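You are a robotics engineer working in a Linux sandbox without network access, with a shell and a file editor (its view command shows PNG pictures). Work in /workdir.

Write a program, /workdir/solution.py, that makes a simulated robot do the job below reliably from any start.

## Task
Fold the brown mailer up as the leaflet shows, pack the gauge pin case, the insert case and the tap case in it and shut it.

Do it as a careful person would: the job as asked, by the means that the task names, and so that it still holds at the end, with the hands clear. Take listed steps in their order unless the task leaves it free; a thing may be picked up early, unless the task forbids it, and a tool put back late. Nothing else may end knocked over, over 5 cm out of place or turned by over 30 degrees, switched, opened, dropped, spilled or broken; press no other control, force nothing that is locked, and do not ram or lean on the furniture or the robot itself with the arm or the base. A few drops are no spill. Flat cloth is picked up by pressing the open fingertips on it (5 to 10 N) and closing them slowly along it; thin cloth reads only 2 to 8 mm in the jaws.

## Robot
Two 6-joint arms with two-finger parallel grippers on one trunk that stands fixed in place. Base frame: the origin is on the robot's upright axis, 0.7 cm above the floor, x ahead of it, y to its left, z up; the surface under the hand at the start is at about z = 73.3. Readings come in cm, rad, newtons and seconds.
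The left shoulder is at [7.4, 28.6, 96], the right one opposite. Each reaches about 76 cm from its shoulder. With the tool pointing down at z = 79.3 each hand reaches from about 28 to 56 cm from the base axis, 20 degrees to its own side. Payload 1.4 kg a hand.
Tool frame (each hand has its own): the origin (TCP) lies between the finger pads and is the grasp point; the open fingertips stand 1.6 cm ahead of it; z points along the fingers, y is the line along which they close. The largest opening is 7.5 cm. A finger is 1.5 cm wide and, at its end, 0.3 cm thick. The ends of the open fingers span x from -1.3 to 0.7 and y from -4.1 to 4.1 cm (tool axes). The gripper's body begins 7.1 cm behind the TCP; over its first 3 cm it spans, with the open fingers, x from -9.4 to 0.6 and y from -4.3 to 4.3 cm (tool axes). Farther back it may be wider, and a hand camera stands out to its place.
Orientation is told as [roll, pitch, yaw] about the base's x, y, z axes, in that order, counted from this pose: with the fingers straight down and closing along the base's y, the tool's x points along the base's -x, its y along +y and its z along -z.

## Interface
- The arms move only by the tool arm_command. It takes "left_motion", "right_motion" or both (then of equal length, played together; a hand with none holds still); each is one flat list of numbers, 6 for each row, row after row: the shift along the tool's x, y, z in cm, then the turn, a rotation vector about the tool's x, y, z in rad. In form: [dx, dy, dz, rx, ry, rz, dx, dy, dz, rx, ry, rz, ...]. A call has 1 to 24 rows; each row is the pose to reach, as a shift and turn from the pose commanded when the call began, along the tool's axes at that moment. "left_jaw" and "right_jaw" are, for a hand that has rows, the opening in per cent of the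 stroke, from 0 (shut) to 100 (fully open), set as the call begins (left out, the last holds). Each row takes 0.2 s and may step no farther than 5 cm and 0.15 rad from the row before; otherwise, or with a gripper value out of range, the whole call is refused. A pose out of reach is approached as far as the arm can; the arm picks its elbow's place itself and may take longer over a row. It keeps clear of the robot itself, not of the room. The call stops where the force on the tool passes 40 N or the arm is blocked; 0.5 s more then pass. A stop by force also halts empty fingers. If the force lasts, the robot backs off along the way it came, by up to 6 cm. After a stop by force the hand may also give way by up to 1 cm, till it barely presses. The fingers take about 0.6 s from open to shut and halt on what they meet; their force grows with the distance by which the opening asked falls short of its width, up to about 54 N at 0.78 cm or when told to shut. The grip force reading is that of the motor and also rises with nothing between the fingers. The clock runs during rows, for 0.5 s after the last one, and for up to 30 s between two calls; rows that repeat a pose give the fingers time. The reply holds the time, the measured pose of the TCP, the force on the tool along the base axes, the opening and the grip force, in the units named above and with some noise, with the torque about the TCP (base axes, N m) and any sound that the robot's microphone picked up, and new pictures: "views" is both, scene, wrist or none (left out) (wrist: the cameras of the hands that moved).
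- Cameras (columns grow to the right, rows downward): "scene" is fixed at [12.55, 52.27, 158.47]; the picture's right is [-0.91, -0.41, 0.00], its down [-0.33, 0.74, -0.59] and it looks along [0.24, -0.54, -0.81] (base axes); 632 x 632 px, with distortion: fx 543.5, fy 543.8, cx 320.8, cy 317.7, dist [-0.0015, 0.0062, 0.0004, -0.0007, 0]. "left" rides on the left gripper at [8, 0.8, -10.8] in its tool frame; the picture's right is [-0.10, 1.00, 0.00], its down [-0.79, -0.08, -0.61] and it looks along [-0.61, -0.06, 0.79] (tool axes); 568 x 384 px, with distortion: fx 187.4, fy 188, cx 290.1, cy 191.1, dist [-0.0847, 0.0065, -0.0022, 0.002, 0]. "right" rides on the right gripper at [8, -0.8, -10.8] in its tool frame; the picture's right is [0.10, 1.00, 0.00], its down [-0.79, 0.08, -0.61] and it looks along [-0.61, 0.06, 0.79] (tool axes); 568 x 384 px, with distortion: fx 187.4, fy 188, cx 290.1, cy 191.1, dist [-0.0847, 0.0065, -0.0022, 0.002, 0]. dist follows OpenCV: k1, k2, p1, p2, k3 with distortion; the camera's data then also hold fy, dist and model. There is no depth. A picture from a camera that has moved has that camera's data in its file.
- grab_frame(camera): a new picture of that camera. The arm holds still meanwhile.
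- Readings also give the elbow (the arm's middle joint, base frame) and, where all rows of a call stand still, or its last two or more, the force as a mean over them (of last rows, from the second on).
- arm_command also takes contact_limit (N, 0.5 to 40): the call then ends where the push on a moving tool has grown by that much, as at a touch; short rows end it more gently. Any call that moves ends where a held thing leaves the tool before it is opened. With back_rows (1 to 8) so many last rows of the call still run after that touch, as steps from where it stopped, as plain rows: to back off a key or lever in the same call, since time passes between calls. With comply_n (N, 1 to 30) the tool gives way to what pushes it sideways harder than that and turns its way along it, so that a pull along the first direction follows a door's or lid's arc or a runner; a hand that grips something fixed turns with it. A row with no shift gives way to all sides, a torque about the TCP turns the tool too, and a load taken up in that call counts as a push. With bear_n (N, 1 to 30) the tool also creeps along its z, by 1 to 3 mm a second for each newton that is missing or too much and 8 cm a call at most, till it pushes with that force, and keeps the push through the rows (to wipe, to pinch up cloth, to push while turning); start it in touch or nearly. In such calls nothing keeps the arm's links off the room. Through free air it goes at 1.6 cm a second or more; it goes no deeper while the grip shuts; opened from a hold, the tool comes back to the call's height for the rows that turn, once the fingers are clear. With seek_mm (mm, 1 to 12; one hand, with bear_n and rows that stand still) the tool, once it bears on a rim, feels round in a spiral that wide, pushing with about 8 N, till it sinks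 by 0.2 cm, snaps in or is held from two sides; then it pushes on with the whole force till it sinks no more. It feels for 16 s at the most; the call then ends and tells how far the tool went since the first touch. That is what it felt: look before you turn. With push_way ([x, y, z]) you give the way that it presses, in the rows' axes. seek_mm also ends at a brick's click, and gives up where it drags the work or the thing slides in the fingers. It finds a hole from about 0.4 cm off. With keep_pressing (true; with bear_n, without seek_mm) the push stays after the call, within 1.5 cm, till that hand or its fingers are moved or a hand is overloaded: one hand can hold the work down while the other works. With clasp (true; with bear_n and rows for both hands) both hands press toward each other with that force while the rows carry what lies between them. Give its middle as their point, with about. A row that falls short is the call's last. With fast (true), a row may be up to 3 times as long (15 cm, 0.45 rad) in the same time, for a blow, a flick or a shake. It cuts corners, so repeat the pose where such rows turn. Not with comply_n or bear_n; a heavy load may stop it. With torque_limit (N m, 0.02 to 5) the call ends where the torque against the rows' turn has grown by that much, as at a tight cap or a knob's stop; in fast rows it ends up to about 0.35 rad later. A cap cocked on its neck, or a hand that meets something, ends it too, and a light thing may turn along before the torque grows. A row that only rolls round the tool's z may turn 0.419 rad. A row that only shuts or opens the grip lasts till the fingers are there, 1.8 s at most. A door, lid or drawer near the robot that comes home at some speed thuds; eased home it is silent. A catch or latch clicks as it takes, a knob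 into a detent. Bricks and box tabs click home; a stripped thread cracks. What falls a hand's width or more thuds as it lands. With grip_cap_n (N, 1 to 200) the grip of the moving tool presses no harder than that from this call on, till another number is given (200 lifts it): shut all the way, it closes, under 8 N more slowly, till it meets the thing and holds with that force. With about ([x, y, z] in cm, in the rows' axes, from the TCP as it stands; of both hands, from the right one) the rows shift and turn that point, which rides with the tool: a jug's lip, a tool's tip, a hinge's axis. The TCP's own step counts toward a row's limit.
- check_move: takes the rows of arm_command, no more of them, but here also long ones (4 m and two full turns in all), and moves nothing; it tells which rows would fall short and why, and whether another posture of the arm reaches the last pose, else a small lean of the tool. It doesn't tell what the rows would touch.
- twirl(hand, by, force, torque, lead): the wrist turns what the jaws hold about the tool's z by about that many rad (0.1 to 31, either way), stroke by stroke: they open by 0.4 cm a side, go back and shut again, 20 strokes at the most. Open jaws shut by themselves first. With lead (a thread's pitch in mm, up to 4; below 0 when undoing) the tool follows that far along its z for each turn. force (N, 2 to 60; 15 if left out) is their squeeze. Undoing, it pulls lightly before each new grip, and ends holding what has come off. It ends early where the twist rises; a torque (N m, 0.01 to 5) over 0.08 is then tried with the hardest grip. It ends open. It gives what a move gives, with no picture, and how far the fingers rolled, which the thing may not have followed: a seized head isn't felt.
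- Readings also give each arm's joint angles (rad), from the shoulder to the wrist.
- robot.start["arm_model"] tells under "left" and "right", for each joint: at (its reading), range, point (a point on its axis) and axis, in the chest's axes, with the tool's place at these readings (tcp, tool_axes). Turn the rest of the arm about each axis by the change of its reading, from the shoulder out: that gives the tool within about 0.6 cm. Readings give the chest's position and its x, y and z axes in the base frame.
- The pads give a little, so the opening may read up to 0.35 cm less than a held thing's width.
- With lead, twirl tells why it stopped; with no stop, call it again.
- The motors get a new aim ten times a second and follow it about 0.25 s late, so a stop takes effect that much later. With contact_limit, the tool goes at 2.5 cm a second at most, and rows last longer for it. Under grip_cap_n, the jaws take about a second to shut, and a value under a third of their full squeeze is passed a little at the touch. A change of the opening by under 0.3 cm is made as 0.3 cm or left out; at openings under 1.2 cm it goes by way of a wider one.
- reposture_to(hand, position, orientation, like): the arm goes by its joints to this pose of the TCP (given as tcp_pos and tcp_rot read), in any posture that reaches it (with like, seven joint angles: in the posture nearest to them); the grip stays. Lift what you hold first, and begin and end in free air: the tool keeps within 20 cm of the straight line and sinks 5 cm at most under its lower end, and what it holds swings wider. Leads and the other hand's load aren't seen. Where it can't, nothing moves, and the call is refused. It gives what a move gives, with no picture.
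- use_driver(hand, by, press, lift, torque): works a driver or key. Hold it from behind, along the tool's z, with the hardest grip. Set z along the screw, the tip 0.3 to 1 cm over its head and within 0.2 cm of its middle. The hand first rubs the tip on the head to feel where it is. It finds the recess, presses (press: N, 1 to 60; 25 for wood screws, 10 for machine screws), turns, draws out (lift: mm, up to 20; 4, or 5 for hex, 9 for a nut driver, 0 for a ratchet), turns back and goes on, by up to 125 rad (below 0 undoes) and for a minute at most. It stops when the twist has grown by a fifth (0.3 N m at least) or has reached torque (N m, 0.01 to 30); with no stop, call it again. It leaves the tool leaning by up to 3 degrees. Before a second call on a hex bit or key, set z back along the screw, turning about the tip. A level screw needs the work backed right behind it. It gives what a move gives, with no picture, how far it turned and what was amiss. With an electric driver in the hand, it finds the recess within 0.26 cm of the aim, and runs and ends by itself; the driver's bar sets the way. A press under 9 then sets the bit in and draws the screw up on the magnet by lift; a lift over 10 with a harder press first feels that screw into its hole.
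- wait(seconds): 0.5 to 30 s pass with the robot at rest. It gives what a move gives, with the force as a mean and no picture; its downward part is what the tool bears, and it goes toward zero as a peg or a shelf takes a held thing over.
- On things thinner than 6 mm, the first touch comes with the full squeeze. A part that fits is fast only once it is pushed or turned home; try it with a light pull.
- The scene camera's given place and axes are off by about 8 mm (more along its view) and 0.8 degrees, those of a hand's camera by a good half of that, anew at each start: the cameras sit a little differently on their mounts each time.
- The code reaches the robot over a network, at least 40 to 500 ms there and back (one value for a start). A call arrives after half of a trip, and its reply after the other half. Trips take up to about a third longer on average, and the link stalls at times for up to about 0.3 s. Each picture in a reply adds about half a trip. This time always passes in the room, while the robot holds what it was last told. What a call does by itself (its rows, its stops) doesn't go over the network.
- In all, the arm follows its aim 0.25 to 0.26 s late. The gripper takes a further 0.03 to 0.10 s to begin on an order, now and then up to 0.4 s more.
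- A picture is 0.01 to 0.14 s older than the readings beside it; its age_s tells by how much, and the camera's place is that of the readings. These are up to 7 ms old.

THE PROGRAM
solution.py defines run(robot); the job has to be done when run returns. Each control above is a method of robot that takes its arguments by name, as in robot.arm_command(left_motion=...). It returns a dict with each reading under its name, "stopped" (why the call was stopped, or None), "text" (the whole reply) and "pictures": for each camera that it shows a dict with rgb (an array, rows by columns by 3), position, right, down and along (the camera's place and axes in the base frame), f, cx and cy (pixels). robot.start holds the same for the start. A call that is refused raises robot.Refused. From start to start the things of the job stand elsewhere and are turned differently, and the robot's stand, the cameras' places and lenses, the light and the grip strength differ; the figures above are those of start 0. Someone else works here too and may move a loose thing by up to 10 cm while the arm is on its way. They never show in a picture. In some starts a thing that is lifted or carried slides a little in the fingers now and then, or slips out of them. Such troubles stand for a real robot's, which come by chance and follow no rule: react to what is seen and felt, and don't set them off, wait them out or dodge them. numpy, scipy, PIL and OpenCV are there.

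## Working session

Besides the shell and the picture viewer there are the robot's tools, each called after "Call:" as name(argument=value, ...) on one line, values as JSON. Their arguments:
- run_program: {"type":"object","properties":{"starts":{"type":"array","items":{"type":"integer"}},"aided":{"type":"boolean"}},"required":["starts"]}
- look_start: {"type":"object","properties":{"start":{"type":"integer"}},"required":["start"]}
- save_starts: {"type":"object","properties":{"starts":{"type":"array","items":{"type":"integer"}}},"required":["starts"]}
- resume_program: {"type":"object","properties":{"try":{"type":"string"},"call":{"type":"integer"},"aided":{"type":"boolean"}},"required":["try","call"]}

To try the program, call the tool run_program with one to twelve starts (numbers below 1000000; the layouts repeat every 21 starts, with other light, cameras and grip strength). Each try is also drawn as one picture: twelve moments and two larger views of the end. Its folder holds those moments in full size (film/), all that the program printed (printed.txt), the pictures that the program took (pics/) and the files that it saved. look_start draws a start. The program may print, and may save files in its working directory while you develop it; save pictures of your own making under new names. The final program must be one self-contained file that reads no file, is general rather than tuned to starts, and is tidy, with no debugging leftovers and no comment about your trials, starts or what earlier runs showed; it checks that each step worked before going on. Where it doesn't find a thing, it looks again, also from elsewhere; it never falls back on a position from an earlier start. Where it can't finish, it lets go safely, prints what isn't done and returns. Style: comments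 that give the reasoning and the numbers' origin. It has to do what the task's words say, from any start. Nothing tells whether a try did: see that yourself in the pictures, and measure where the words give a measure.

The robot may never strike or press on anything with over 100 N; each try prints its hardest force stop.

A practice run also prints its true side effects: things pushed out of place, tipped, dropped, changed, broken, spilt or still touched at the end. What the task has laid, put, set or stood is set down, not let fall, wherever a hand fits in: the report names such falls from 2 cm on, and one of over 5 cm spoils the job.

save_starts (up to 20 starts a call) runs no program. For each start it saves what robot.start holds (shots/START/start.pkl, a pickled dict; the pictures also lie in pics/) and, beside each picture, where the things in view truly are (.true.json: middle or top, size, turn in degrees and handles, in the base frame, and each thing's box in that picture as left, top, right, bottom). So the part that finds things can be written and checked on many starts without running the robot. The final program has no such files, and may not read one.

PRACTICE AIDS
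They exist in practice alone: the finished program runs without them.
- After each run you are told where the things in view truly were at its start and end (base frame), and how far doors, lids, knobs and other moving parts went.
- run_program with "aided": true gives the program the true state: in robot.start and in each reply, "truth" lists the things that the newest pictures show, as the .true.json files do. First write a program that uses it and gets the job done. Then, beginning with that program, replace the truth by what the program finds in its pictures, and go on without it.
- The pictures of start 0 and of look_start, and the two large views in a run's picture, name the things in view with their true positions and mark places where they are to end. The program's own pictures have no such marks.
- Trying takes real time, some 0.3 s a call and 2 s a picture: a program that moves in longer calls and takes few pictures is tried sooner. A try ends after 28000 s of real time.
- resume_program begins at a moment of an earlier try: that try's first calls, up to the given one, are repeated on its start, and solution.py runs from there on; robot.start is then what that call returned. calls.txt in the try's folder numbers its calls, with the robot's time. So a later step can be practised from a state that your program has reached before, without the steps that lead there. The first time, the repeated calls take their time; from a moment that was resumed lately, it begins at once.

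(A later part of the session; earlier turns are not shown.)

```bash
cd /workdir; cat src/g_sides.py src/h_cases.py
```

```text
# ------------------------------------------------------------------ the ears and side walls

def holds(side):
    """Where the other hand may hold the front wall, well away from the working one."""
    s = SIDE[side]
    return [Grasp("front wall", 5.0 * s, slant, camera * s) for slant, camera in ((60, 1), (45, 1), (110, -1))]


def sided_ways(make, side, **choices):
    return ways(partial(make, side=side), [side], **choices)


def hem_keys(mailer, flap, hand, top):
    """Folds a flap far over with little load on the rest of the mailer. With the jaws open, one
    finger sweeps it past the upright and moves in over it; the jaws then shut on flap and parent,
    till the flap stands at `top` degrees. hand(angle) gives the point of the crease that the
    finger circles and, in the floor's axes, the hand's axes."""
    parent, outward = PANELS[flap][:2]
    opening, inward, start = 5.3, 2.7, mailer.angles[flap]
    gap = inward * np.tan(np.radians(180 - top)) + 2 * HALF_CARD

    def key(out, over, angle, jaws=opening, back=0.0):
        """out and over place the leading finger's pad, at the corner that is 0.35 ahead of its tip."""
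        at, R = hand(angle)
        R = mailer.R @ R
        leading = R[:, 1] * np.sign(R[:, 1] @ mailer.frames[parent][1][:, 2])
        tip = mailer.point(at + (out + 0.35) * outward + over * UP, parent) - jaws / 2 * leading - back * R[:, 2]
        return Key(Pose(tip, R), jaws, mailer.bent({flap: max(angle, start)}))

    behind = min(5 * sind(start), 0) - 1.4
    keys = [key(4.2, behind, 0, back=3), key(4.2, behind, 0)]
    keys += [key(reach * cosd(angle), reach * sind(angle) - 0.4, angle) for angle, reach in ((30, 4), (60, 3.7), (90, 3.3))]
    keys += [key(-inward, 2.9, 130), key(-inward, gap - HALF_CARD, top, gap), key(-inward, 2.9, 130)]
    return keys + [key(1.5, 2.9, 90), key(3, 2.9, 90, back=4)]


def hem(cell, way):
    side = way.side
    keys = approach(cell, way)
    follow(cell, side, keys[1:-4])
    cell.settle(side, within=0.25); hand(cell,side,'over')
    follow(cell, side, keys[-4:-3], 1, jaws={side: keys[-4].opening}, grip_cap_n=15)
    cell.wait(DWELL); hand(cell,side,'squeezed'); snap(cell,'squeezed',side)
    follow(cell, side, keys[-3:], 6, jaws={side: keys[-1].opening})
    expect_rest(cell, keys[-4].mailer)


def with_hold(keys, mailer, held):
    return hold_keys(mailer, held) + [key._replace(hold=grasp_pose(squared(key.mailer), held)) for key in keys]


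def ear_keys(mailer, side, wall, camera, roll, held):
    """The sweep goes by the ear's lower corner. Pushed higher up, the ear would tip its wall over
    and jam on the side wall."""
    s, up = SIDE[side], PANELS[wall + " wall"].outward

    def hand(angle):
        height, slant = (np.interp(angle, (0, 50, 110), values) for values in ((1.1, 1.3, 2.8), (50, 49, 40)))
        return (vec(-9.5 * s, 0, 0) + (HALF_DEPTH + height) * up,
                axes((s * cosd(slant), 0, -sind(slant)), (0, -roll, camera)))

    return with_hold(hem_keys(squared(mailer), f"{side} {wall} ear", hand, 148), mailer, held)


def ear_ways(side, wall):
    return sided_ways(partial(ear_keys, wall=wall), side, camera=(1, -1), roll=(0, 0.15), held=holds(side))


def side_fold(side, outer, top, inner):
    return {side + " outer wall": outer, side + " wall top": top, side + " inner wall": inner}


LOCKED = (89.6, 78.5, 101)   # the tabs bottom out before the wall's top is level


def side_states(side):
    """A side wall is either locked or has sprung back."""
    sprung = [side_fold(side, outer, 0.6 * roll, roll) for outer in range(0, 61, 6) for roll in (0, 20, 45, 65)]
    return sprung + [side_fold(side, *LOCKED)]


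def side_keys(mailer, side, lean, held):
    """The holder rolls the mailer so that a finger gets under the inner wall. That finger lifts the
    outer wall against the ears, rolls the inner wall over them and pushes it down. The tabs then
    ride on the floor; the jaws clamp both walls and roll inward, which shears the inner one home."""
    s = SIDE[side]

    def key(shape, tip, steep, opening=0.0, press=0.0, torque=0.0, finger=1):
        """The tip is that of the leading finger (1) or of the trailing one (-1)."""
        fingers = cosd(lean) * vec(s * cosd(steep), 0, -sind(steep)) + vec(0, sind(lean), 0)
        middle = tip - finger * opening / 2 * vec(s * sind(steep), 0, cosd(steep))
        return Key(mailer.pose(middle, fingers, (0, -1, 0), -press * UP, (0, s * torque, 0)), opening, shape)

    def pushing(fold, wall, along, *hand, **more):
        shape = mailer.bent(fold)
        return key(shape, (shape.point((-along * s, -1, -0.4), side + wall) - mailer.p) @ mailer.R, *hand, **more)

    if mailer.angles[side + " inner wall"] < 25:
        flat = mailer.angles[side + " outer wall"] < 12
        rolled = mailer.tilted((0, 9 * s * flat, 0), (HALF_WIDTH * s, 0, 0))
        keys = [key(rolled, vec(-24.5 * s, -1, 1.8), 38), key(rolled, vec(-19 * s, -1, 1.3), 38)]
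        keys += [pushing(side_fold(side, outer, outer / 6, outer / 6), " inner wall", 19.3, max(38, 0.9 * outer))
                 for outer in (18, 36, 54, 72, 90)]
        keys += [pushing(side_fold(side, 90, roll, roll), " inner wall", 19.3, 90, 4.5, press)
                 for roll, press in ((32, 1), (45, 4), (57, 4))]
    else:
        # A wall that has sprung open again is pushed up by the trailing finger.
        start = mailer.angles[side + " outer wall"]
        keys = [pushing({side + " outer wall": outer}, " outer wall", 14.3, 45, 5.5, finger=-1)
                for outer in np.linspace(max(start - 20, 15), 90, 4)]
        keys[0] = keys[0]._replace(mailer=mailer)
        keys += [pushing(side_fold(side, 90, 60, 65), " outer wall", 13.8, 70, 5.5, 2, finger=-1)]
    done = mailer.bent(side_fold(side, *LOCKED))
    keys += [key(done, vec(-10.05 * s, -1, z), 90, opening, press, finger=-1)
             for z, opening, press in ((3.2, 4.5, 3), (2.8, 3.0, 2), (3.3, 1.6, 0))]
    # Three layers are 0.9 thick; asked for 0.75, the jaws press with some 30 N.
    keys += [key(done, vec(-9.85 * s, -1, 3.3), steep, 0.75, press, torque, finger=-1)
             for steep, press, torque in ((90, 0, 0), (103, 9, 110))]
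    keys += [key(done, vec(-10.95 * s, -1, z), 90, 3.0, finger=-1) for z in (3.3, 8.5)]
    return with_hold(keys, mailer, held)


def side_ways(side):
    return sided_ways(side_keys, side, lean=(25, 35), held=holds(side))


def later_strokes():
    return [options for side in SIDE for options in (ear_ways(side, "front"), ear_ways(side, "back"), side_ways(side))]


def let_go(cell, side):
    withdraw(cell, side, 4, 2.6)


def fold_ear(cell, side, wall):
    way = arrange(cell, ear_ways(side, wall), *later_strokes()); print('  ear',side,way.make.keywords)
    hem(cell, take_hold(cell, way))
    let_go(cell, OTHER[side])
    cell.tracker.assume({name: min(cell.mailer.angles[name], 87) for name in ("front wall", "back wall")}, 4)
    look(cell, anywhere(f"{side} {wall} ear", -20, 120), shift=1.5); tell(cell,f'{cell.match:.2f}')


def work_jaws(cell, side, keys, speed=3.0):
    """Follows keys with their openings. The robot stops when card slips in the jaws; here it is meant to."""
    for opening, run in itertools.groupby(keys, lambda key: round(key.opening, 2)):
        path = [key.pose for key in run]
        for attempt in range(4):
            if cell.move({side: path + path[-1:] * 2}, speed, {side: opening}, grip_cap_n=200):
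                break
            if "left the tool" not in cell.reply["text"]:
                raise Trouble(f"the {side} hand was stopped")
            path = path[np.argmin([apart(pose, cell.pose(side))[0] for pose in path]):]
        hand(cell,side); snap(cell,f'grip {cell.reply[side+"_grasp_force"]}',side)


def fold_side(cell, side):
    way = arrange(cell, side_ways(side)); print('  side',side,way.make.keywords)
    holder, clicks = OTHER[side], cell.clicks
    keys = approach(cell, take_hold(cell, way))
    level = cell.arms[holder].goal
    cell.move({holder: [riding(level, "floor", cell.mailer, keys[0].mailer)]})
    cell.settle(holder, within=0.2)
    follow(cell, side, keys[1:2])
    cell.move({side: [keys[2].pose], holder: [level]}, 4)
    cell.tracker.assume(side_fold(side, *LOCKED), 1)
    work_jaws(cell, side, keys[3:-5])
    loose, clamped, rolled = keys[-5:-2]
    for effort in (1.0, 1.3, 1.6):
        harder = rolled._replace(pose=between(clamped.pose, rolled.pose, effort))
        work_jaws(cell, side, [loose, *[clamped] * 5, *[harder] * 4])
        # The jaws open as the load comes off: rolling back in their grip would draw the tabs out.
        work_jaws(cell, side, [keys[-2]._replace(opening=2.4)], 8)
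        if cell.clicks > clicks:
            break
    work_jaws(cell, side, keys[-1:])
    let_go(cell, holder)
    cell.tracker.assume({"front wall": 89.5, "back wall": 88.5}, 1)
    look(cell, *[side_states(side)] * (cell.clicks == clicks), shift=1.5); tell(cell,f'{cell.match:.2f}')


# ------------------------------------------------------------------ the cases

CASE_GRIP = 20.0
CARRY_HEIGHT = 3.2   # just over the other cases, so that a slip is no long fall

# The gauge case lies across the right end, the other two side by side. Each is lowered at `entry`
# and slid to `middle`. The hand's top leans (degrees along x and y) away from the wall or the lid.
Slot = namedtuple("Slot", "middle entry lean yaws slants")
SLOTS = {"gauge pin case": Slot((5.3, 0.4), (4.3, 0.4), (-12, 0), (-90,), (33, 40)),
         "insert case": Slot((-2.2, 2.1), (-3.0, 1.3), (0, -13), (0, 180), (25, 38, 10)),
         "tap case": Slot((-2.2, -1.9), (-3.0, -1.8), (0, 4), (0, 180), (25, 38, 10))}


def case_key(mailer, name, case, slant, tilt=0.0, lift=0.0, room=0.0):
    """The jaws across a case, `room` wider than it, with the camera toward the case's +x."""
    width = CASES[name].size[1]
    R = turn(case.yaw * UP) @ turn([np.radians(tilt), 0, 0]) @ axes((-sind(slant), 0, -cosd(slant)), (1, 0, 0))
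    high = lift + 0.3 + 0.55 * sind(slant) + width / 2 * sind(abs(tilt))
    return Key(Pose(case.p + high * UP, R), width + room, mailer)


def case_margin(cell, side, name, keys):
    """As margin, but the fingers too must keep off the card and the other cases."""
    others = np.vstack([spheres for other, spheres in cell.obstacles.items() if other != name])
    return min(margin(cell, side, keys, 4), *(1.2 + gap_between(spheres, others) for spheres in swept(side, keys)))


def pick_keys(cell, name, slant, flip, tilt, room):
    case = Case(cell.cases[name].p, cell.cases[name].yaw + flip)
    return [case_key(cell.mailer, name, case, slant, tilt, lift, room) for lift in (7, 3.5, 0)]


def pick_ways(cell, name, slants):
    """The ways to pick a case up, the best first. Where it lies close to something, the jaws open less, and lean."""
    for tilts, rooms in (((0,), (2.6,)), ((0, 13, -13), (1.2, 0.7))):
        options = ways(partial(pick_keys, cell, name), slant=slants, flip=(0, np.pi), tilt=tilts, room=rooms)
        rated = [(case_margin(cell, way.side, name, way.make()), way) for way in options]
        if max(room for room, _ in rated) >= 1:
            return [way for room, way in sorted(rated, key=lambda pair: -min(pair[0], 2)) if room >= 1]
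    return []


def pick_up(cell, name, way):
    side, arm, keys = way.side, cell.arms[way.side], way.make()
    print('  pick',name,side,way.make.keywords)
    stand_by(cell, OTHER[side], keys)
    cell.travel(side, keys[0].pose, keys[0].opening)
    before = cell.cases[name]
    if not find_case(cell, cell.views(side), name):
        raise Trouble(f"the {name} is gone")
    seen = cell.cases[name]
    cell.cases[name] = Case(seen.p, before.yaw + wrap(2 * (seen.yaw - before.yaw)) / 2); tellcase(cell,name)
    keys = way.make()
    if norm(seen.p - before.p) > 3 or case_margin(cell, side, name, keys) < 0.5:
        raise Trouble(f"the {name} is not where it was")
    follow(cell, side, keys[:2], 6)
    cell.settle(side)
    follow(cell, side, keys[2:])
    width = cell.grip(side, 0, grip_cap_n=CASE_GRIP); hand(cell,side,f'gripped {cell.reply[side+"_grasp_force"]}')
    if not 1.1 < width < CASES[name].size[1] + 0.3:
        cell.move({side: [keys[2].pose] * 3 + [keys[0].pose]}, jaws={side: keys[0].opening})
        raise Trouble(f"the {side} hand has missed the {name}")
    spheres = cell.obstacles.pop(name)
    cell.inside.pop(name, None)
    arm.load = np.c_[(spheres[:, :3] - keys[2].pose.p) @ keys[2].pose.R, spheres[:, 3]]
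    arm.case = (name, way.make.keywords["slant"])
    seat = seat_in_jaws(cell, side, name)
    follow(cell, side, keys[:1] if in_box(cell.mailer, seen.p) else keys[1:2])
    return seat


def seat_in_jaws(cell, side, name):
    """The middle of the pixels in which the hand's camera sees the case."""
    view, arm = cell.views(side)[0], cell.arms[side]
    p, R = cell.pose(side)[:2]
    centres = view.project(p + arm.load[:, :3] @ R.T)
    pixels = np.argwhere((CASES[name].tint(view) > 0.5 + (name == "insert case")) & (view.light > 3.2))[:, ::-1]
    pixels = pixels[norm(pixels[:, None] - centres).min(1) < 30]
    return np.r_[pixels, centres].mean(0)


def lay_down(cell, side, name, keys):
    """Follows the keys, opens the jaws where the keys do, and leaves by the rest."""
    held = [key for key in keys if key.opening == keys[0].opening]
    follow(cell, side, held, 3); hand(cell,side,'down')
    cell.grip(side, keys[-1].opening)
    cell.arms[side].load, cell.arms[side].case = np.zeros((0, 4)), None
    follow(cell, side, keys[len(held):])
    if not find_case(cell, [view for view in look(cell, shift=1) if view.name == side], name):
        raise Trouble(f"the {name} is not where it was laid")
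    tellcase(cell,name)


def put_aside(cell, side, spare=lambda spheres: 9):
    """Lays a held case on the bench where it can be taken up for packing, with room to spare."""
    p, (name, slant) = cell.pose(side).p, cell.arms[side].case
    spots = [vec(x, SIDE[side] * y, cell.bench.z) for x in range(28, 58, 3) for y in range(37, 60, 4)]
    clear = cv2.erode(np.uint8(cell.free), np.ones((15, 15)))
    others = np.vstack(list(cell.obstacles.values()))
    for spot in sorted(spots, key=lambda spot: norm(spot - p)):
        case = Case(spot, np.arctan2(SIDE[side] * SHOULDER[1] - spot[1], SHOULDER[0] - spot[0]))
        keys = [case_key(cell.mailer, name, case, slant, 0, lift, room) for lift, room in ((CARRY_HEIGHT, 0), (0, 0), (7, 2))]
        again = [case_key(cell.mailer, name, case, SLOTS[name].slants[0], 0, lift, 2.6) for lift in (7, 0)]
        spheres = case_beads(name, case)
        if (clear[tuple(np.int32(spot[:2] - PLAN[0, 0]))]
                and min(gap_between(spheres, others), card_gap(spheres, cell.mailer), spare(spheres) + 2) > 4
                and case_margin(cell, side, name, keys + again) > 1.5):
            cell.travel(side, keys[0].pose)
            lay_down(cell, side, name, keys)
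            return
    raise Trouble(f"there is no room for the {name}")


def make_room(cell, hands, shapes):
    """Puts a case aside if it lies in the way of hands or of the mailer. True if one did."""
    def spare(spheres):
        return min([gap_between(spheres, hand) - 1.2 for hand in hands] + [card_gap(spheres, shape) - 2 for shape in shapes])

    for name in cell.cases:
        if name not in cell.inside and spare(cell.obstacles[name]) < 0:
            for way in pick_ways(cell, name, (20, 35, 0, 42))[:1]:
                pick_up(cell, name, way)
                put_aside(cell, way.side, spare)
                return True
    return False


def fetch_keys(cell, name, side, veer, lean, camera):
    """A fingertip on top of a case that cannot be gripped draws it toward where the arm works best."""
    top = cell.cases[name].p + CASES[name].size[2] * UP
    out = unit((top - SHOULDER * [1, SIDE[side], 1]) * [1, 1, 0])
    R = axes(sind(lean) * out - cosd(lean) * UP, camera * np.cross(out, UP))
    way = turn(np.radians(veer) * UP) @ unit((vec(42, 38 * SIDE[side], 0) - top) * [1, 1, 0])
    pull = DRAG_PRESS * (BENCH_FRICTION * way - UP)
    steps = ((0, 6, 0 * UP), (0, 0, 0 * UP), (0, 0, -DRAG_PRESS * UP), (0, 0, pull), (11, 0, pull), (11, 0, 0 * UP), (11, 6, 0 * UP))
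    return [Key(Pose(top + far * way + high * UP, R, push), 0, cell.mailer) for far, high, push in steps]


def fetch(cell, name):
    options = [way for side in SIDE for way in
               sided_ways(partial(fetch_keys, cell, name), side, veer=(0, 35, -35), lean=(0, 30, 45, 60), camera=(1, -1))]
    way = max(options, key=lambda way: min(case_margin(cell, way.side, name, way.make()), 2)); print('  fetch',name,way.make.keywords)
    if case_margin(cell, way.side, name, way.make()) < 0.5:
        raise Trouble(f"the {name} is out of reach")
    stand_by(cell, OTHER[way.side], way.make())
    before = way.make()[0].pose
    cell.travel(way.side, before, 0)
    if find_case(cell, cell.views(way.side), name) and apart(way.make()[0].pose, before)[0] < 3:
        follow(cell, way.side, way.make(), 5)
        find_case(cell, cell.views(way.side), name); tellcase(cell,name)


def pack_keys(mailer, name, side, yaw, slant):
    """From beside the mailer over its side wall and down into the slot."""
    slot = SLOTS[name]
    tilt = np.dot(slot.lean, (sind(yaw), -cosd(yaw)))

    def key(spot, lift, room=0.0):
        case = Case(mailer.point((*spot, HALF_CARD)), mailer.place[2] + np.radians(yaw))
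        return case_key(mailer, name, case, slant, tilt, lift, room)

    gate, over = (-18.5 * SIDE[side], -1.5), HEIGHT + 1
    return [key(gate, CARRY_HEIGHT), key(gate, over), key((slot.entry[0], -1.5), over), key(slot.entry, over),
            key(slot.entry, 3), key(slot.entry, 0.5), key(slot.middle, 0.3), key(slot.middle, 0),
            key(slot.middle, 1.6, 0.7), key(slot.entry, 4, 0.7), key(slot.entry, over, 0.7)]


def is_packed(cell, name):
    """The case lies clear of where the wings and the tuck flap go, and of the other slots."""
    slot, case = SLOTS[name], cell.inside.get(name)
    return (case is not None and (abs(case.p[:2] - slot.middle) < (0.9, 1.0)).all()
            and abs(np.sin(case.yaw - np.radians(slot.yaws[0]))) < 0.15)


def pack(cell, name):
    picks = pick_ways(cell, name, SLOTS[name].slants)
    if not picks:
        for way in pick_ways(cell, name, (20, 0))[:1]:
            pick_up(cell, name, way)
            return put_aside(cell, way.side)
        return fetch(cell, name)
    pick_for = {way: pick for pick in picks for way in sided_ways(
        partial(pack_keys, name=name, slant=pick.make.keywords["slant"]), pick.side, yaw=SLOTS[name].yaws)}
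    way = arrange(cell, list(pick_for)); print('  pack',way.make.keywords)
    side = way.side
    if case_margin(cell, side, name, pick_for[way].make()) < 1:
        return
    seat = pick_up(cell, name, pick_for[way])
    stand_by(cell, OTHER[side], way.make(cell.mailer))
    keys = approach(cell, way)
    follow(cell, side, keys[1:4], 7)
    cell.settle(side)
    slid = norm(seat_in_jaws(cell, side, name) - seat); print('  slid',slid)
    if slid > 5:   # pixels, of 0.8 mm each
        follow(cell, side, keys[2::-1], 7)
        return put_aside(cell, side)
    lay_down(cell, side, name, keys[4:])
```

```bash
cd /workdir; cat src/d_survey.py src/i_lid.py; cat dev/xa.py dev/harness.py dev/mk.py dev/ed.py dev/dbg.py
```

```text
# ------------------------------------------------------------------ finding things

PLAN = np.stack(np.meshgrid(np.arange(0, 96.0), np.arange(-70, 71.0), indexing="ij"), -1)


def from_above(tracker, views, paint, height=0.0):
    """A plan of the bench at 1 cm a cell: the mean over the views of paint(view), where they see it."""
    points = np.dstack([PLAN, np.full(PLAN.shape[:2], tracker.bench.z + height)])
    total, count = 0.0, 0.5
    for view in views:
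        tracker.aim(view)
        uv = view.project(points)
        seen = sample(view.clear, uv / GRID) * (unit(points - view.p) @ view.R[:, 2] > 0.4)
        total, count = total + seen * sample(np.float32(paint(view)), uv), count + seen
    return np.float32(total / count)


def find_blank(tracker, views):
    """x, y and yaw of the flat blank: its outline is tried at every place and turn."""
    plan = from_above(tracker, views, lambda view: 2 * view.card * (view.light > 4.4) - 1)
    found = []
    for yaw in np.radians(np.arange(0, 360, 3)):
        shape = np.zeros((71, 71), np.float32)
        for panel in PANELS.values():
            cv2.fillPoly(shape, [np.int32(np.round((panel.outline @ turn(yaw * UP).T)[:, 1::-1] + 35))], 1)
        match = cv2.filter2D(plan, -1, 2 * shape - cv2.dilate(shape, np.ones((7, 7))), borderType=cv2.BORDER_CONSTANT)
        found.append((match.max(), *PLAN.reshape(-1, 2)[match.argmax()], yaw))
    return max(found)[1:]


def find_bench_edge(tracker, views):
    """The near edge is the line along which all views get darker toward the robot.
    Lines on the floor show at a different place in each view."""
    y = np.arange(-40, 41.0)
    edge, slope = (grid.reshape(-1, 1) for grid in np.meshgrid(np.arange(12, 46, 0.5), np.arange(-0.3, 0.3, 0.015)))
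    line = np.stack(np.broadcast_arrays(edge + slope * y, y, tracker.bench.z), -1)
    step = 0.0
    for view in views:
        tracker.aim(view)
        behind, before = view.project(line + [1, 0, 0]), view.project(line - [1, 0, 0])
        seen = sample(view.clear, before / GRID) * (sample(view.vote, behind / GRID) < -0.9)
        seen *= (sample(view.light, behind) > 4.6) & (unit(line - view.p) @ view.R[:, 2] > 0.4)
        step += (seen * np.clip(sample(view.light, behind) - sample(view.light, before) - 0.08, -0.2, 0.2)).sum(1)
    tracker.bench.edge, tracker.bench.slope = edge[step.argmax(), 0], slope[step.argmax(), 0]


def mailer_masks(mailer, view, level):
    """Where a view shows the mailer, with a margin of a few pixels; and where it hides what lies at a level."""
    rays = view.rays(view.pixels)
    depth = card_hits(mailer, view.p, rays.reshape(-1, 3))[0].reshape(view.clear.shape)
    return [cv2.dilate(np.float32(depth < far), np.ones((3, 3))) for far in (np.inf, norm(view.on_level(rays, level) - view.p))]


def find_leaflet(cell, view):
    """The bench is smooth, so the leaflet is the largest patch of lines behind the blank."""
    lines = abs(cv2.GaussianBlur(view.light, (0, 0), 0.8) - cv2.GaussianBlur(view.light, (0, 0), 3)) > 0.025
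    plan = from_above(cell.tracker, [view], lambda _: cv2.blur(np.float32(lines), (5, 5))) > 0.25
    spots = np.dstack([PLAN, np.full(PLAN.shape[:2], cell.bench.z)])
    plan &= cell.bench.holds(PLAN) & (cell.bench.inward(PLAN) > 30) & (cell.mailer.distance(spots).min(-1) > 2)
    count, labels = cv2.connectedComponents(np.uint8(plan))
    sizes = np.bincount(labels[plan], minlength=count)
    sheet = np.zeros(plan.shape, np.uint8)
    if sizes.max() > 110:   # more than a case covers
        cv2.fillConvexPoly(sheet, cv2.convexHull(np.argwhere(labels == sizes.argmax())[:, ::-1]), 1)
    sheet = np.maximum.accumulate(sheet, 0)
    cell.free = cell.bench.holds(PLAN + [2, 0]) & (cv2.dilate(sheet, np.ones((3, 3))) == 0)
    rim = spots[(sheet > cv2.erode(sheet, np.ones((3, 3)))) & (PLAN.sum(-1) % 3 == 0) & (PLAN[..., 0] < 85)]
    cell.obstacles["leaflet"] = beads(rim + [3, 0, 0], rim + [8, 0, 24], 6, 3.0).reshape(-1, 4)


# Each case's size, and how much a pixel has its colour (about 1): green, orange and purple.
Kind = namedtuple("Kind", "size tint")
CASES = {"gauge pin case": Kind(vec(7.4, 4.4, 1.7), lambda view: -view.red / 0.32),
         "insert case": Kind(vec(9.8, 4.0, 1.6), lambda view: view.red / 0.3),
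         "tap case": Kind(vec(10.4, 2.6, 1.6), lambda view: -view.yellow / 0.4)}
Case = namedtuple("Case", "p yaw")   # p is the middle of its underside


def case_beads(name, case):
    length, width, height = CASES[name].size
    local = np.vstack([beads((0.9 - length / 2, y, height / 2), (length / 2 - 0.9, y, height / 2), 6, 1.0)
                       for y in (0.9 - width / 2, width / 2 - 0.9)])
    return np.c_[case.p + local[:, :3] @ turn(case.yaw * UP).T, local[:, 3]]


def in_box(mailer, point):
    return (abs((point - mailer.p) @ mailer.R)[:2] < (HALF_WIDTH, HALF_DEPTH)).all()


def note_case(cell, name, case):
    """Remembers where a case lies; if that is in the mailer, also in the floor's axes."""
    mailer = cell.mailer
    cell.cases[name], cell.obstacles[name] = case, case_beads(name, case)
    cell.inside.pop(name, None)
    if in_box(mailer, case.p):
        cell.inside[name] = Case((case.p - mailer.p) @ mailer.R, case.yaw - mailer.place[2])


def find_case(cell, views, name):
    """Fits a case's outline to where its colour shows most. False if it isn't seen well."""
    (length, width, height), tint = CASES[name]
    paints, open_to = {}, {}
    for view in views:
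        cell.tracker.aim(view)
        card, hidden = mailer_masks(cell.mailer, view, cell.bench.z + height)
        # Card is a little red too, so over the mailer only what is redder than that counts.
        paint = tint(view) - (name == "insert case") * cv2.resize(card, view.light.shape[::-1])
        paints[view], open_to[view] = np.float32(np.clip(paint, 0, 1) * (view.light > 3.2)), view.clear * (1 - hidden)
    plan = from_above(cell.tracker, views, lambda view: cv2.blur(paints[view] ** 2, (5, 5)), height / 2)
    near = PLAN.reshape(-1, 2)[cv2.GaussianBlur(plan * cell.free, (0, 0), 2.5).argmax()]
    level = cell.bench.z + 2 * HALF_CARD * in_box(cell.mailer, vec(*near, cell.bench.z))
    ticks = [(vec(t * length, s * width / 2, 0), vec(0, s, 0)) for t in np.linspace(-0.42, 0.42, 9) for s in (-1, 1)]
    ticks += [(vec(s * length / 2, t * width, 0), vec(s, 0, 0)) for t in np.linspace(-0.3, 0.3, 5) for s in (-1, 1)]
    rng = np.random.default_rng(0)
    tries = vec(*near, 0) + rng.uniform(-1, 1, (2500, 3)) * [4, 4, np.pi / 2]
    for gap in (1.0, 0.6, 0.4, 0.25):
        point, outward = (np.array(part) @ turn(tries[:, 2:] * UP).transpose(0, 2, 1) for part in zip(*ticks))
        point += tries[:, None] * [1, 1, 0] + level * UP
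        score, weight = 0.0, 8.0
        for view in views:
            # The outline runs along the foot of the sides that face the camera, else along their top.
            facing = dot(outward, view.p - point)[..., None] > 0
            edge = point + height * UP * ~facing
            inner, outer = view.project(edge + 0.2 * (facing * UP - outward)), view.project(edge + gap * outward)
            seen = sample(view.clear, inner / GRID) * sample(open_to[view], outer / GRID)
            score += (seen * (sample(paints[view], inner) - sample(paints[view], outer))).sum(-1)
            weight += seen.sum(-1)
        order = np.argsort(-score)[:12]
        best, match = tries[order], (score / weight)[order[0]]
        tries = np.r_[best, np.repeat(best, 30, 0) + rng.normal(0, gap / 3, (360, 3)) * [1, 1, 0.2]]
    cell.match = match
    if match > 0.2:
        note_case(cell, name, Case(vec(*best[0, :2], level), best[0, 2]))
    return match > 0.2


def survey(cell):
    """Finds the flat blank, and uses it as a chart to measure the errors of arms and cameras."""
    tracker = cell.tracker
    for side in sorted(SIDE, key=lambda side: -SIDE[side] * cell.pose(side).p[1]):
        cell.travel(side, Pose(*chain(side, PARKED)[:2]), STROKE)
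    rounds = [cell.views()]
    tracker.grey = {view.name: view.grey for view in rounds[0]}
    for z, x, tip in (((0, -0.3, -1), (0, 1, 0), (38, 12, 12)), ((0.7, -0.4, -1), (0, 1, 0), (34, 12, 14)),
                      ((0.3, -0.8, -1), (-1, 0, 0), (40, 11, 12)), ((0.3, -0.2, -1), (-1, 0.6, 0), (44, 12, 9))):
        for side, s in SIDE.items():
            flip = vec(1, s, 1)
            cell.travel(side, Pose(tip * flip + cell.bench.z * UP, axes(z * flip, x * flip)))
        rounds.append(cell.views(*SIDE))
    for k, side in enumerate(SIDE):
        mounts = [tracker.find_fingertips(views[k], cell.arms[side].opening) for views in rounds]
        mounts = [mount for mount in mounts if mount is not None]
        if mounts:
            tracker.reset(tracker.AT[side + "_mount"][:3], np.median(mounts, 0), 0.06)
    every = sum(rounds, [])
    tracker.reset(tracker.AT["place"], find_blank(tracker, every), [2, 2, 0.1])
    for views in rounds:
        for view in views[:2]:
            tracker.moved_to(view.name, view.q)
        tracker.fit(views, WIDE)
    find_bench_edge(tracker, every)
    find_leaflet(cell, rounds[0][2])
    for name in CASES:
        find_case(cell, every, name)


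WIDE = (2.5, 1.5, 1.0, 0.6, 0.4, 0.25, 0.25)


def anywhere(crease, low, high):
    return [{crease: angle} for angle in np.arange(low, high + 1, 3.0)]


def look(cell, *doubts, shift=0.4):
    """Brings the mailer's state up to date. It may have slid by `shift`, and each doubt lists the
    settings that some creases may have. Where it isn't there, it is sought farther afield."""
    tracker, views = cell.tracker, cell.views()
    steady = ~swinging(name for folds in doubts for name in folds[0])
    before, results = (tracker.x, tracker.P), []
    for reach, swing in ((shift, 0.1 * shift), (13, 0.8)):
        tracker.x, tracker.P = before[0].copy(), before[1].copy()
        if reach >= 1:
            tracker.search_place(views, reach, swing, steady)
        tracker.reset(tracker.AT["place"], tracker.part("place"), min(reach, 2) * vec(1, 1, 0.08))
        for folds in doubts:
            tracker.choose(views, folds)
        results.append((tracker.fit(views, WIDE[1 + (reach < 1):]), tracker.x, tracker.P))
        if results[-1][0] > 0.6:
            break
    cell.match, tracker.x, tracker.P = max(results, key=lambda result: result[0])
    tracker.refresh()
    for name, case in list(cell.inside.items()):
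        note_case(cell, name, Case(cell.mailer.point(case.p), case.yaw + cell.mailer.place[2]))
    return views


# ------------------------------------------------------------------ the lid

TUCK = "tuck flap"
# The flap is either free or held by the front wall.
LID_STATES = [{"lid": lid, TUCK: tuck} for lid in range(-5, 91, 5) for tuck in (55, 179 - lid) if tuck < 112]


def wring(cell, side, keys):
    """Pinches card at the second key, folds it, and lets it come back by the last four."""
    follow(cell, side, keys[1:2])
    pinch(cell, side)
    follow(cell, side, keys[2:-4], 6)
    cell.wait(DWELL); hand(cell,side,'top'); snap(cell,'top',side,OTHER[side],'scene')
    follow(cell, side, keys[-4:-1], 7)
    withdraw(cell, side, 4.5, keys[-1].opening)
    expect_rest(cell, keys[-5].mailer)


def wing_keys(mailer, side, lean, top=160):
    """Pinches a wing from above and turns it against the lid. The hand presses the mailer onto the
    bench the harder the farther it turns, so that the mailer does not turn along."""
    name, s = side + " lid wing", SIDE[side]
    fingers = vec(s * sind(lean), -cosd(lean), 0)

    def key(angle, opening, back=0.0, press=0.0):
        shape = mailer.bent({name: angle, TUCK: mailer.angles[TUCK] - np.interp(angle, (115, top), (0, 35))})
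        pose = shape.pose(vec(-12.3 * s, 17.5, 0) - back * fingers, fingers, (-s, 0, 0), panel=name)
        lever = mailer.point((-np.interp(angle, (0, 90, top), (10, 6.5, 4)) * s, HALF_DEPTH, 0)) - pose.p
        return Key(Pose(pose.p, pose.R, -press * UP, np.cross(lever, -press * UP)), opening, shape)

    start = mailer.angles[name]
    keys = [key(start, 3.0, 4), key(start, 3.0)]
    keys += [key(angle, 0.3, press=np.interp(angle, (40, 90, 130), (3, 6, 12))) for angle in np.linspace(start, top, 9)[1:]]
    return keys + [key(130, 0.3), key(100, 0.3), key(94, 2.2), key(94, 2.2, 4)]


def wing_ways(side):
    return sided_ways(wing_keys, side, lean=(42,))


def fold_wing(cell, side):
    way = arrange(cell, wing_ways(side)); print('  wing',way.side,way.make.keywords)
    stand_by(cell, OTHER[side], way.make(cell.mailer))
    wring(cell, side, approach(cell, way))
    cell.tracker.assume({"lid": cell.mailer.angles["lid"], TUCK: -5}, 6)
    look(cell, anywhere(side + " lid wing", -20, 120), shift=2); tell(cell,f'{cell.match:.2f}')


def tuck_keys(mailer, side, slant, sway, held):
    """Pinches the flap from the side and turns it forward, while the lid sways back. It is to rest
    well short of square: only then does it press on the front wall and keep the lid shut."""
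    s, lid, tuck = SIDE[side], mailer.angles["lid"], mailer.angles[TUCK]
    fingers = vec(s * cosd(slant), -sind(slant), 0)

    def key(lid, tuck, opening, back=0.0):
        shape = mailer.bent({"lid": lid, TUCK: tuck})
        tip = vec(-4.5 * s, PANELS[TUCK].crease + 2.6, 0) - back * fingers
        return Key(shape.pose(tip, fingers, (0, -1, 0), panel=TUCK), opening, shape)

    keys = [key(lid, tuck, 3.0, 5), key(lid, tuck, 3.0)]
    keys += [key(*angles, 0.3) for angles in np.linspace((lid, tuck), (-sway, 115), 6)[1:]]
    return with_hold(keys + [key(-20, 80, 0.3), key(10, 56, 0.3), key(-6, 64, 2.6), key(-6, 64, 2.6, 5)], mailer, held)


def tuck_ways():
    return [way for side in SIDE for way in sided_ways(tuck_keys, side, sway=(38, 48), slant=(48, 56), held=holds(side))]


def fold_tuck(cell):
    way = arrange(cell, tuck_ways(), lid_ways()); print('  tuck',way.make.keywords)
    wring(cell, way.side, approach(cell, take_hold(cell, way)))
    let_go(cell, OTHER[way.side])
    cell.tracker.assume({"lid": -6}, 6)
    look(cell, anywhere(TUCK, 0, 100), shift=1.5); tell(cell,f'{cell.match:.2f}')


def lid_keys(mailer, camera, lean, tucked=113):
    """One fingertip on the flap draws the lid forward. The other lands on the lid, and the jaws bend the
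    flap till its edge passes inside the front wall (104 degrees at least). That finger then shuts the lid."""
    crease, start = PANELS[TUCK].crease, (mailer.angles["lid"], mailer.angles[TUCK])

    def key(shape, tip, finger, tilt, opening, press=0.0, inward=0.0):
        """The tip is that of the front finger (-1) or of the back one (1); they point `tilt` to the back."""
        lid = shape.angles["lid"]
        push = inward * vec(0, sind(lid), -cosd(lid)) - press * vec(0, cosd(lid), sind(lid))
        fingers = cosd(lean) * vec(0, sind(tilt), -cosd(tilt)) - vec(camera * sind(lean), 0, 0)
        middle = tip - finger * opening / 2 * vec(0, cosd(tilt), sind(tilt)) - 0.5 * abs(sind(lean)) * fingers
        return Key(mailer.pose(middle, fingers, (camera, 0, 0), push), opening, shape)

    def touches(lid, tuck):
        shape = mailer.bent({"lid": lid, TUCK: tuck})
        points = [shape.point((0, crease + along, -HALF_CARD), panel) for along, panel in ((3.5, TUCK), (-3.5, "lid"))]
        return shape, *((points - mailer.p) @ mailer.R)

    def astride(lid, tuck, press=0.0, inward=0.0, lift=0.0):
        shape, front, back = touches(lid, tuck)
        return key(shape, front + lift * UP, -1, max(lid + tuck / 2 - 90, -5), norm(back - front), press, inward)

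    def on_lid(lid, tilt, opening, press=0.0):
        shape, _, back = touches(lid, 180 - lid)
        return key(shape, back, 1, tilt, opening, press)

    keys = [astride(*start, lift=3)] + [astride(*values) for values in np.linspace((*start, 0, 0), (30, 90, 2, 2), 4)]
    keys += [astride(32, 102, 2, 3)] + [astride(33, tucked, 2, 3)] * 4 + [astride(55, tucked, 2, 1), astride(75, tucked, 3)]
    keys += [on_lid(79, 25, 4.2, 4), on_lid(83, 10, 4.9, 4), on_lid(86, 0, 5.8, 5), on_lid(90, 0, 5.8, 9)]
    return keys + [keys[-1]._replace(pose=shifted(keys[-1].pose, 4 * UP))]


def lid_ways():
    return ways(lid_keys, lean=(0, 20, -20), camera=(1, -1))


def shut_lid(cell):
    way = arrange(cell, lid_ways()); print('  lid',way.side,way.make.keywords)
    side = way.side
    stand_by(cell, OTHER[side], way.make(cell.mailer))
    keys = approach(cell, way)
    work_jaws(cell, side, keys[1:-7]); snap(cell,'squeezed',OTHER[side],'scene')
    work_jaws(cell, side, keys[-7:-1])
    cell.wait(DWELL)
    follow(cell, side, keys[-1:])
    cell.tracker.assume({"lid": 90, TUCK: 90}, 3); snap(cell,'up')
    stand_by(cell, side)
    look(cell, LID_STATES, shift=1.5); tell(cell,f'{cell.match:.2f}')
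def main(c):
    if 'STATE' not in globals():
        survey(c); tell(c,'survey'); c.stage=0
        for n in CASES:
            if n not in c.cases: seek_case(c,n)
            else: tellcase(c,n)
        print('  edge',c.bench.edge,round(c.bench.slope,2),'leaflet',c.obstacles['leaflet'][:,0].min(initial=99)-3); mark(c,'survey')
    for k,step in list(enumerate(job()))[c.stage:globals().get('LAST',99)]:
        c.stage=k
        if not carry_out(c,step): print('GAVE UP',step.what); return
    print('DONE')

import pickle,builtins,base64,traceback,zlib,time
np.set_printoptions(precision=2,suppress=True,linewidth=200)
OUT=open('out.txt','w')
def print(*a,**k): builtins.print(*a,file=OUT,flush=True,**k)
def short(n): return ''.join(w[0] for w in n.split()).upper() if n!='lid' else 'LID'
class Spy:
    def __init__(s,r): s.r=r; s.start=r.start; s.Refused=r.Refused; s.log=[dict(r.start)]; s.n=globals().get('CALL',0); s.cell=None; s.marks={}; s.T={}; s.eat(r.start)
    def eat(s,d):
        for t in d.get('truth') or []: s.T[t['name'].replace('brown mailer ','')]=dict(t,n=s.n)
    def __getattr__(s,name):
        def f(**k):
            d=getattr(s.r,name)(**k); s.n+=1; s.eat(d); e=dict(d); e['n']=s.n
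            if name=='grab_frame': e={**{a:b for a,b in s.cell.reply.items() if a!='pictures'},**e}; e['x']=s.cell.tracker.x.copy(); e['P']=s.cell.tracker.P.astype(float)
            e['pictures']={n:{**p,'rgb':cv2.imencode('.jpg',p['rgb'][...,::-1],[1,96,cv2.IMWRITE_JPEG_SAMPLING_FACTOR,cv2.IMWRITE_JPEG_SAMPLING_FACTOR_444])[1]} for n,p in (d.get('pictures') or {}).items()}
            s.log.append(e)
            odd=[l for l in d['text'].split('\n') if l and not l.startswith(('left_','right_','left j','right j','time','chest','stop','gripper_'))]
            if name=='arm_command' and (odd or d['stopped']): print('  !!',s.n,d['stopped'],*[o[:200] for o in odd])
            return d
        return f
import sys,types
sys.modules['solmod']=types.ModuleType('solmod'); Case.__module__='solmod'; sys.modules['solmod'].Case=Case
def mark(c,name):
    r,rep=c.robot,c.reply; r.marks[r.n]=zlib.compress(pickle.dumps(dict(arms={h:{k:(tuple(v) if isinstance(v,Pose) else v) for k,v in a.__dict__.items()} for h,a in c.arms.items()},
        tr={k:v for k,v in c.tracker.__dict__.items() if k not in('mailer','bench')},bench=c.bench.__dict__,cell={k:v for k,v in c.__dict__.items() if k not in('robot','reply','arms','tracker','bench')})))
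    print('== MARK',r.n,name,'t',rep['time_s'],'cpu',round(time.process_time()))
def restore(c,blob):
    S=pickle.loads(zlib.decompress(blob))
    for h,a in S['arms'].items(): c.arms[h].__dict__.update({k:(Pose(*v) if isinstance(v,tuple) else v) for k,v in a.items()})
    c.tracker.__dict__.update(S['tr']); c.bench.__dict__.update(S['bench']); c.__dict__.update(S['cell']); c.tracker.refresh()
def tell(c,tag=''):
    T=c.robot.T; m=T.get('brown mailer',{}); M=c.mailer
    print('  >>',c.robot.n,tag,M.p.round(1),round(np.degrees(M.place[2])),'|',*m.get('centre',[]),m.get('yaw'),m.get('tilt'),' '.join(f"{short(n)}={M.angles[n]:.0f}/{T.get(n,{}).get('now',np.nan):.0f}"+('?' if T.get(n,{}).get('n',-9)<c.robot.n-3 else '') for n in CREASES if abs(T.get(n,{}).get('now',0))>=3 or abs(M.angles[n])>=3))
def hand(c,h,tag=''):
    M=c.mailer; p=c.pose(h); g=c.arms[h].goal
    print('   ',c.robot.n,h[0],tag,'at',((p.p-M.p)@M.R).round(1),'err',((p.p-g.p)@M.R).round(1),np.degrees(turn_of(p.R@g.R.T)@M.R).round(0),'F',(c.arms[h].force@M.R).round(0),'T',(np.array(c.reply[h+'_torque'])@M.R*100).round(0),'w',c.arms[h].opening)
def tellcase(c,n):
    t=c.robot.T.get(n,{}); k=c.cases[n]; M=c.mailer; m=c.robot.T.get('brown mailer',{})
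    loc=lambda p,o,y:((np.array(p)-o)@turn(np.radians(y)*UP)).round(1)
    print('  cs',c.robot.n,n[:5],f'{c.match:.2f}',k.p[:2].round(1),round(np.degrees(k.yaw))%180,'|',t.get('centre'),t.get('yaw',0)%180,t.get('tilt'),*([loc(k.p,M.p,np.degrees(M.place[2])),loc(t['centre'],m['centre'],m['yaw'])] if t and m and in_box(M,k.p) else []))
def snap(c,tag='',*cams):
    c.views(*(cams or ['scene'])); tell(c,tag)
def run(robot):
    global CELL
    spy=Spy(robot); CELL=c=spy.cell=Cell(spy)
    if 'STATE' in globals(): restore(c,base64.b64decode(STATE)); c.take(robot.start)
    try: main(c); mark(c,'end')
    except Exception: print(*[l for l in traceback.format_exc().split("\n") if l.strip()[:1] not in "~^"][-7:],sep="\n")
    finally: pickle.dump(spy.log,open('log.pkl','wb')); pickle.dump(spy.marks,open('marks.pkl','wb'))
_fit=Tracker.fit
def _spyfit(t,views,*a,**k):
    r=_fit(t,views,*a,**k)
    for v in views:
        if hasattr(v,'entry'): e=visible_edges(t.mailer,v); v.entry['edges']=(e.uv.astype(np.float32),e.silhouette)
    return r
Tracker.fit=_spyfit
_views=Cell.views
def _spyviews(c,*a):
    V=_views(c,*a)
    for v,e in zip(V,c.robot.log[-len(V):]): v.entry=e
    return V
Cell.views=_spyviews
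# usage: mk.py exp.py [run call]  -> solution.py = src + harness + exp (+ state of that mark)
import sys,glob,pickle,base64
s=''.join(open(f).read() for f in sorted(glob.glob('../src/[a-y]_*.py')))+open('harness.py').read()
if len(sys.argv)>2:
    r=sys.argv[2].split('_'); d=glob.glob(f'../runs/{int(r[0]):03d}_start'+(r[1] if r[1:] else '*'))[0]
    s+=f"CALL={sys.argv[3]}\nSTATE={base64.b64encode(pickle.load(open(d+'/marks.pkl','rb'))[int(sys.argv[3])])}\n"
open('../solution.py','w').write(s+open(sys.argv[1]).read())
import re
def sub(f,a,b):
    f='/workdir/src/'+f; s=open(f).read(); assert s.count(a)==1,(f,a,s.count(a)); open(f,'w').write(s.replace(a,b))
def redef(f,name,text):
    "replace a top-level def or a method"
    f='/workdir/src/'+f; s=open(f).read(); m=re.search(r'^( *)def '+name+r'\(',s,re.M); ind=m.group(1)
    e=re.search(r'\n+(?= {0,%d}\S)|\n*\Z'%len(ind),s[m.end():]); open(f,'w').write(s[:m.start()]+text.strip('\n')+s[m.end()+e.start():])
# exec'd: gives c restored from a dry or real run's mark: D=folder, K=mark
exec(open('env.py').read())
from common import load
_o=os.getcwd(); os.chdir('/workdir/tmp'); exec(open('/workdir/dev/harness.py').read()); os.chdir(_o); del print
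def state(D,K=None):
    if not D.startswith('d'): r=D.split('_'); D=glob.glob(f'../runs/{int(r[0]):03d}_start'+(r[1] if r[1:] else '*'))[0]
    else: D='../tmp/'+D
    class R: start=load(3)[0]
    c=Cell(R); M=pickle.load(open(D+'/marks.pkl','rb')); restore(c,M[K or max(M)]); return c
def why(c,side,keys,first=FINGER_BEADS):
    q,room=joints_for(side,*stacked(keys))
    print(' room',room, 'ease',ease(c,side,*stacked(keys)))
    for sp,k,qq in zip(swept(side,keys),keys,q):
        s=sp[first:]; D=np.c_[k.mailer.distance(s[:,:3]),s[:,2]-c.bench.z]-s[:,3:]; i,j=np.unravel_index(D.argmin(),D.shape)
        print('  ',np.degrees(qq).round(),round(D.min(),1),i+first,(NAMES+['bench'])[j],'chest',chest_gap(sp).round(1),'leaf',gap_between(sp,c.obstacles['leaflet']).round(1),'other',gap_between(sp,c.beads(OTHER[side])).round(1))
```

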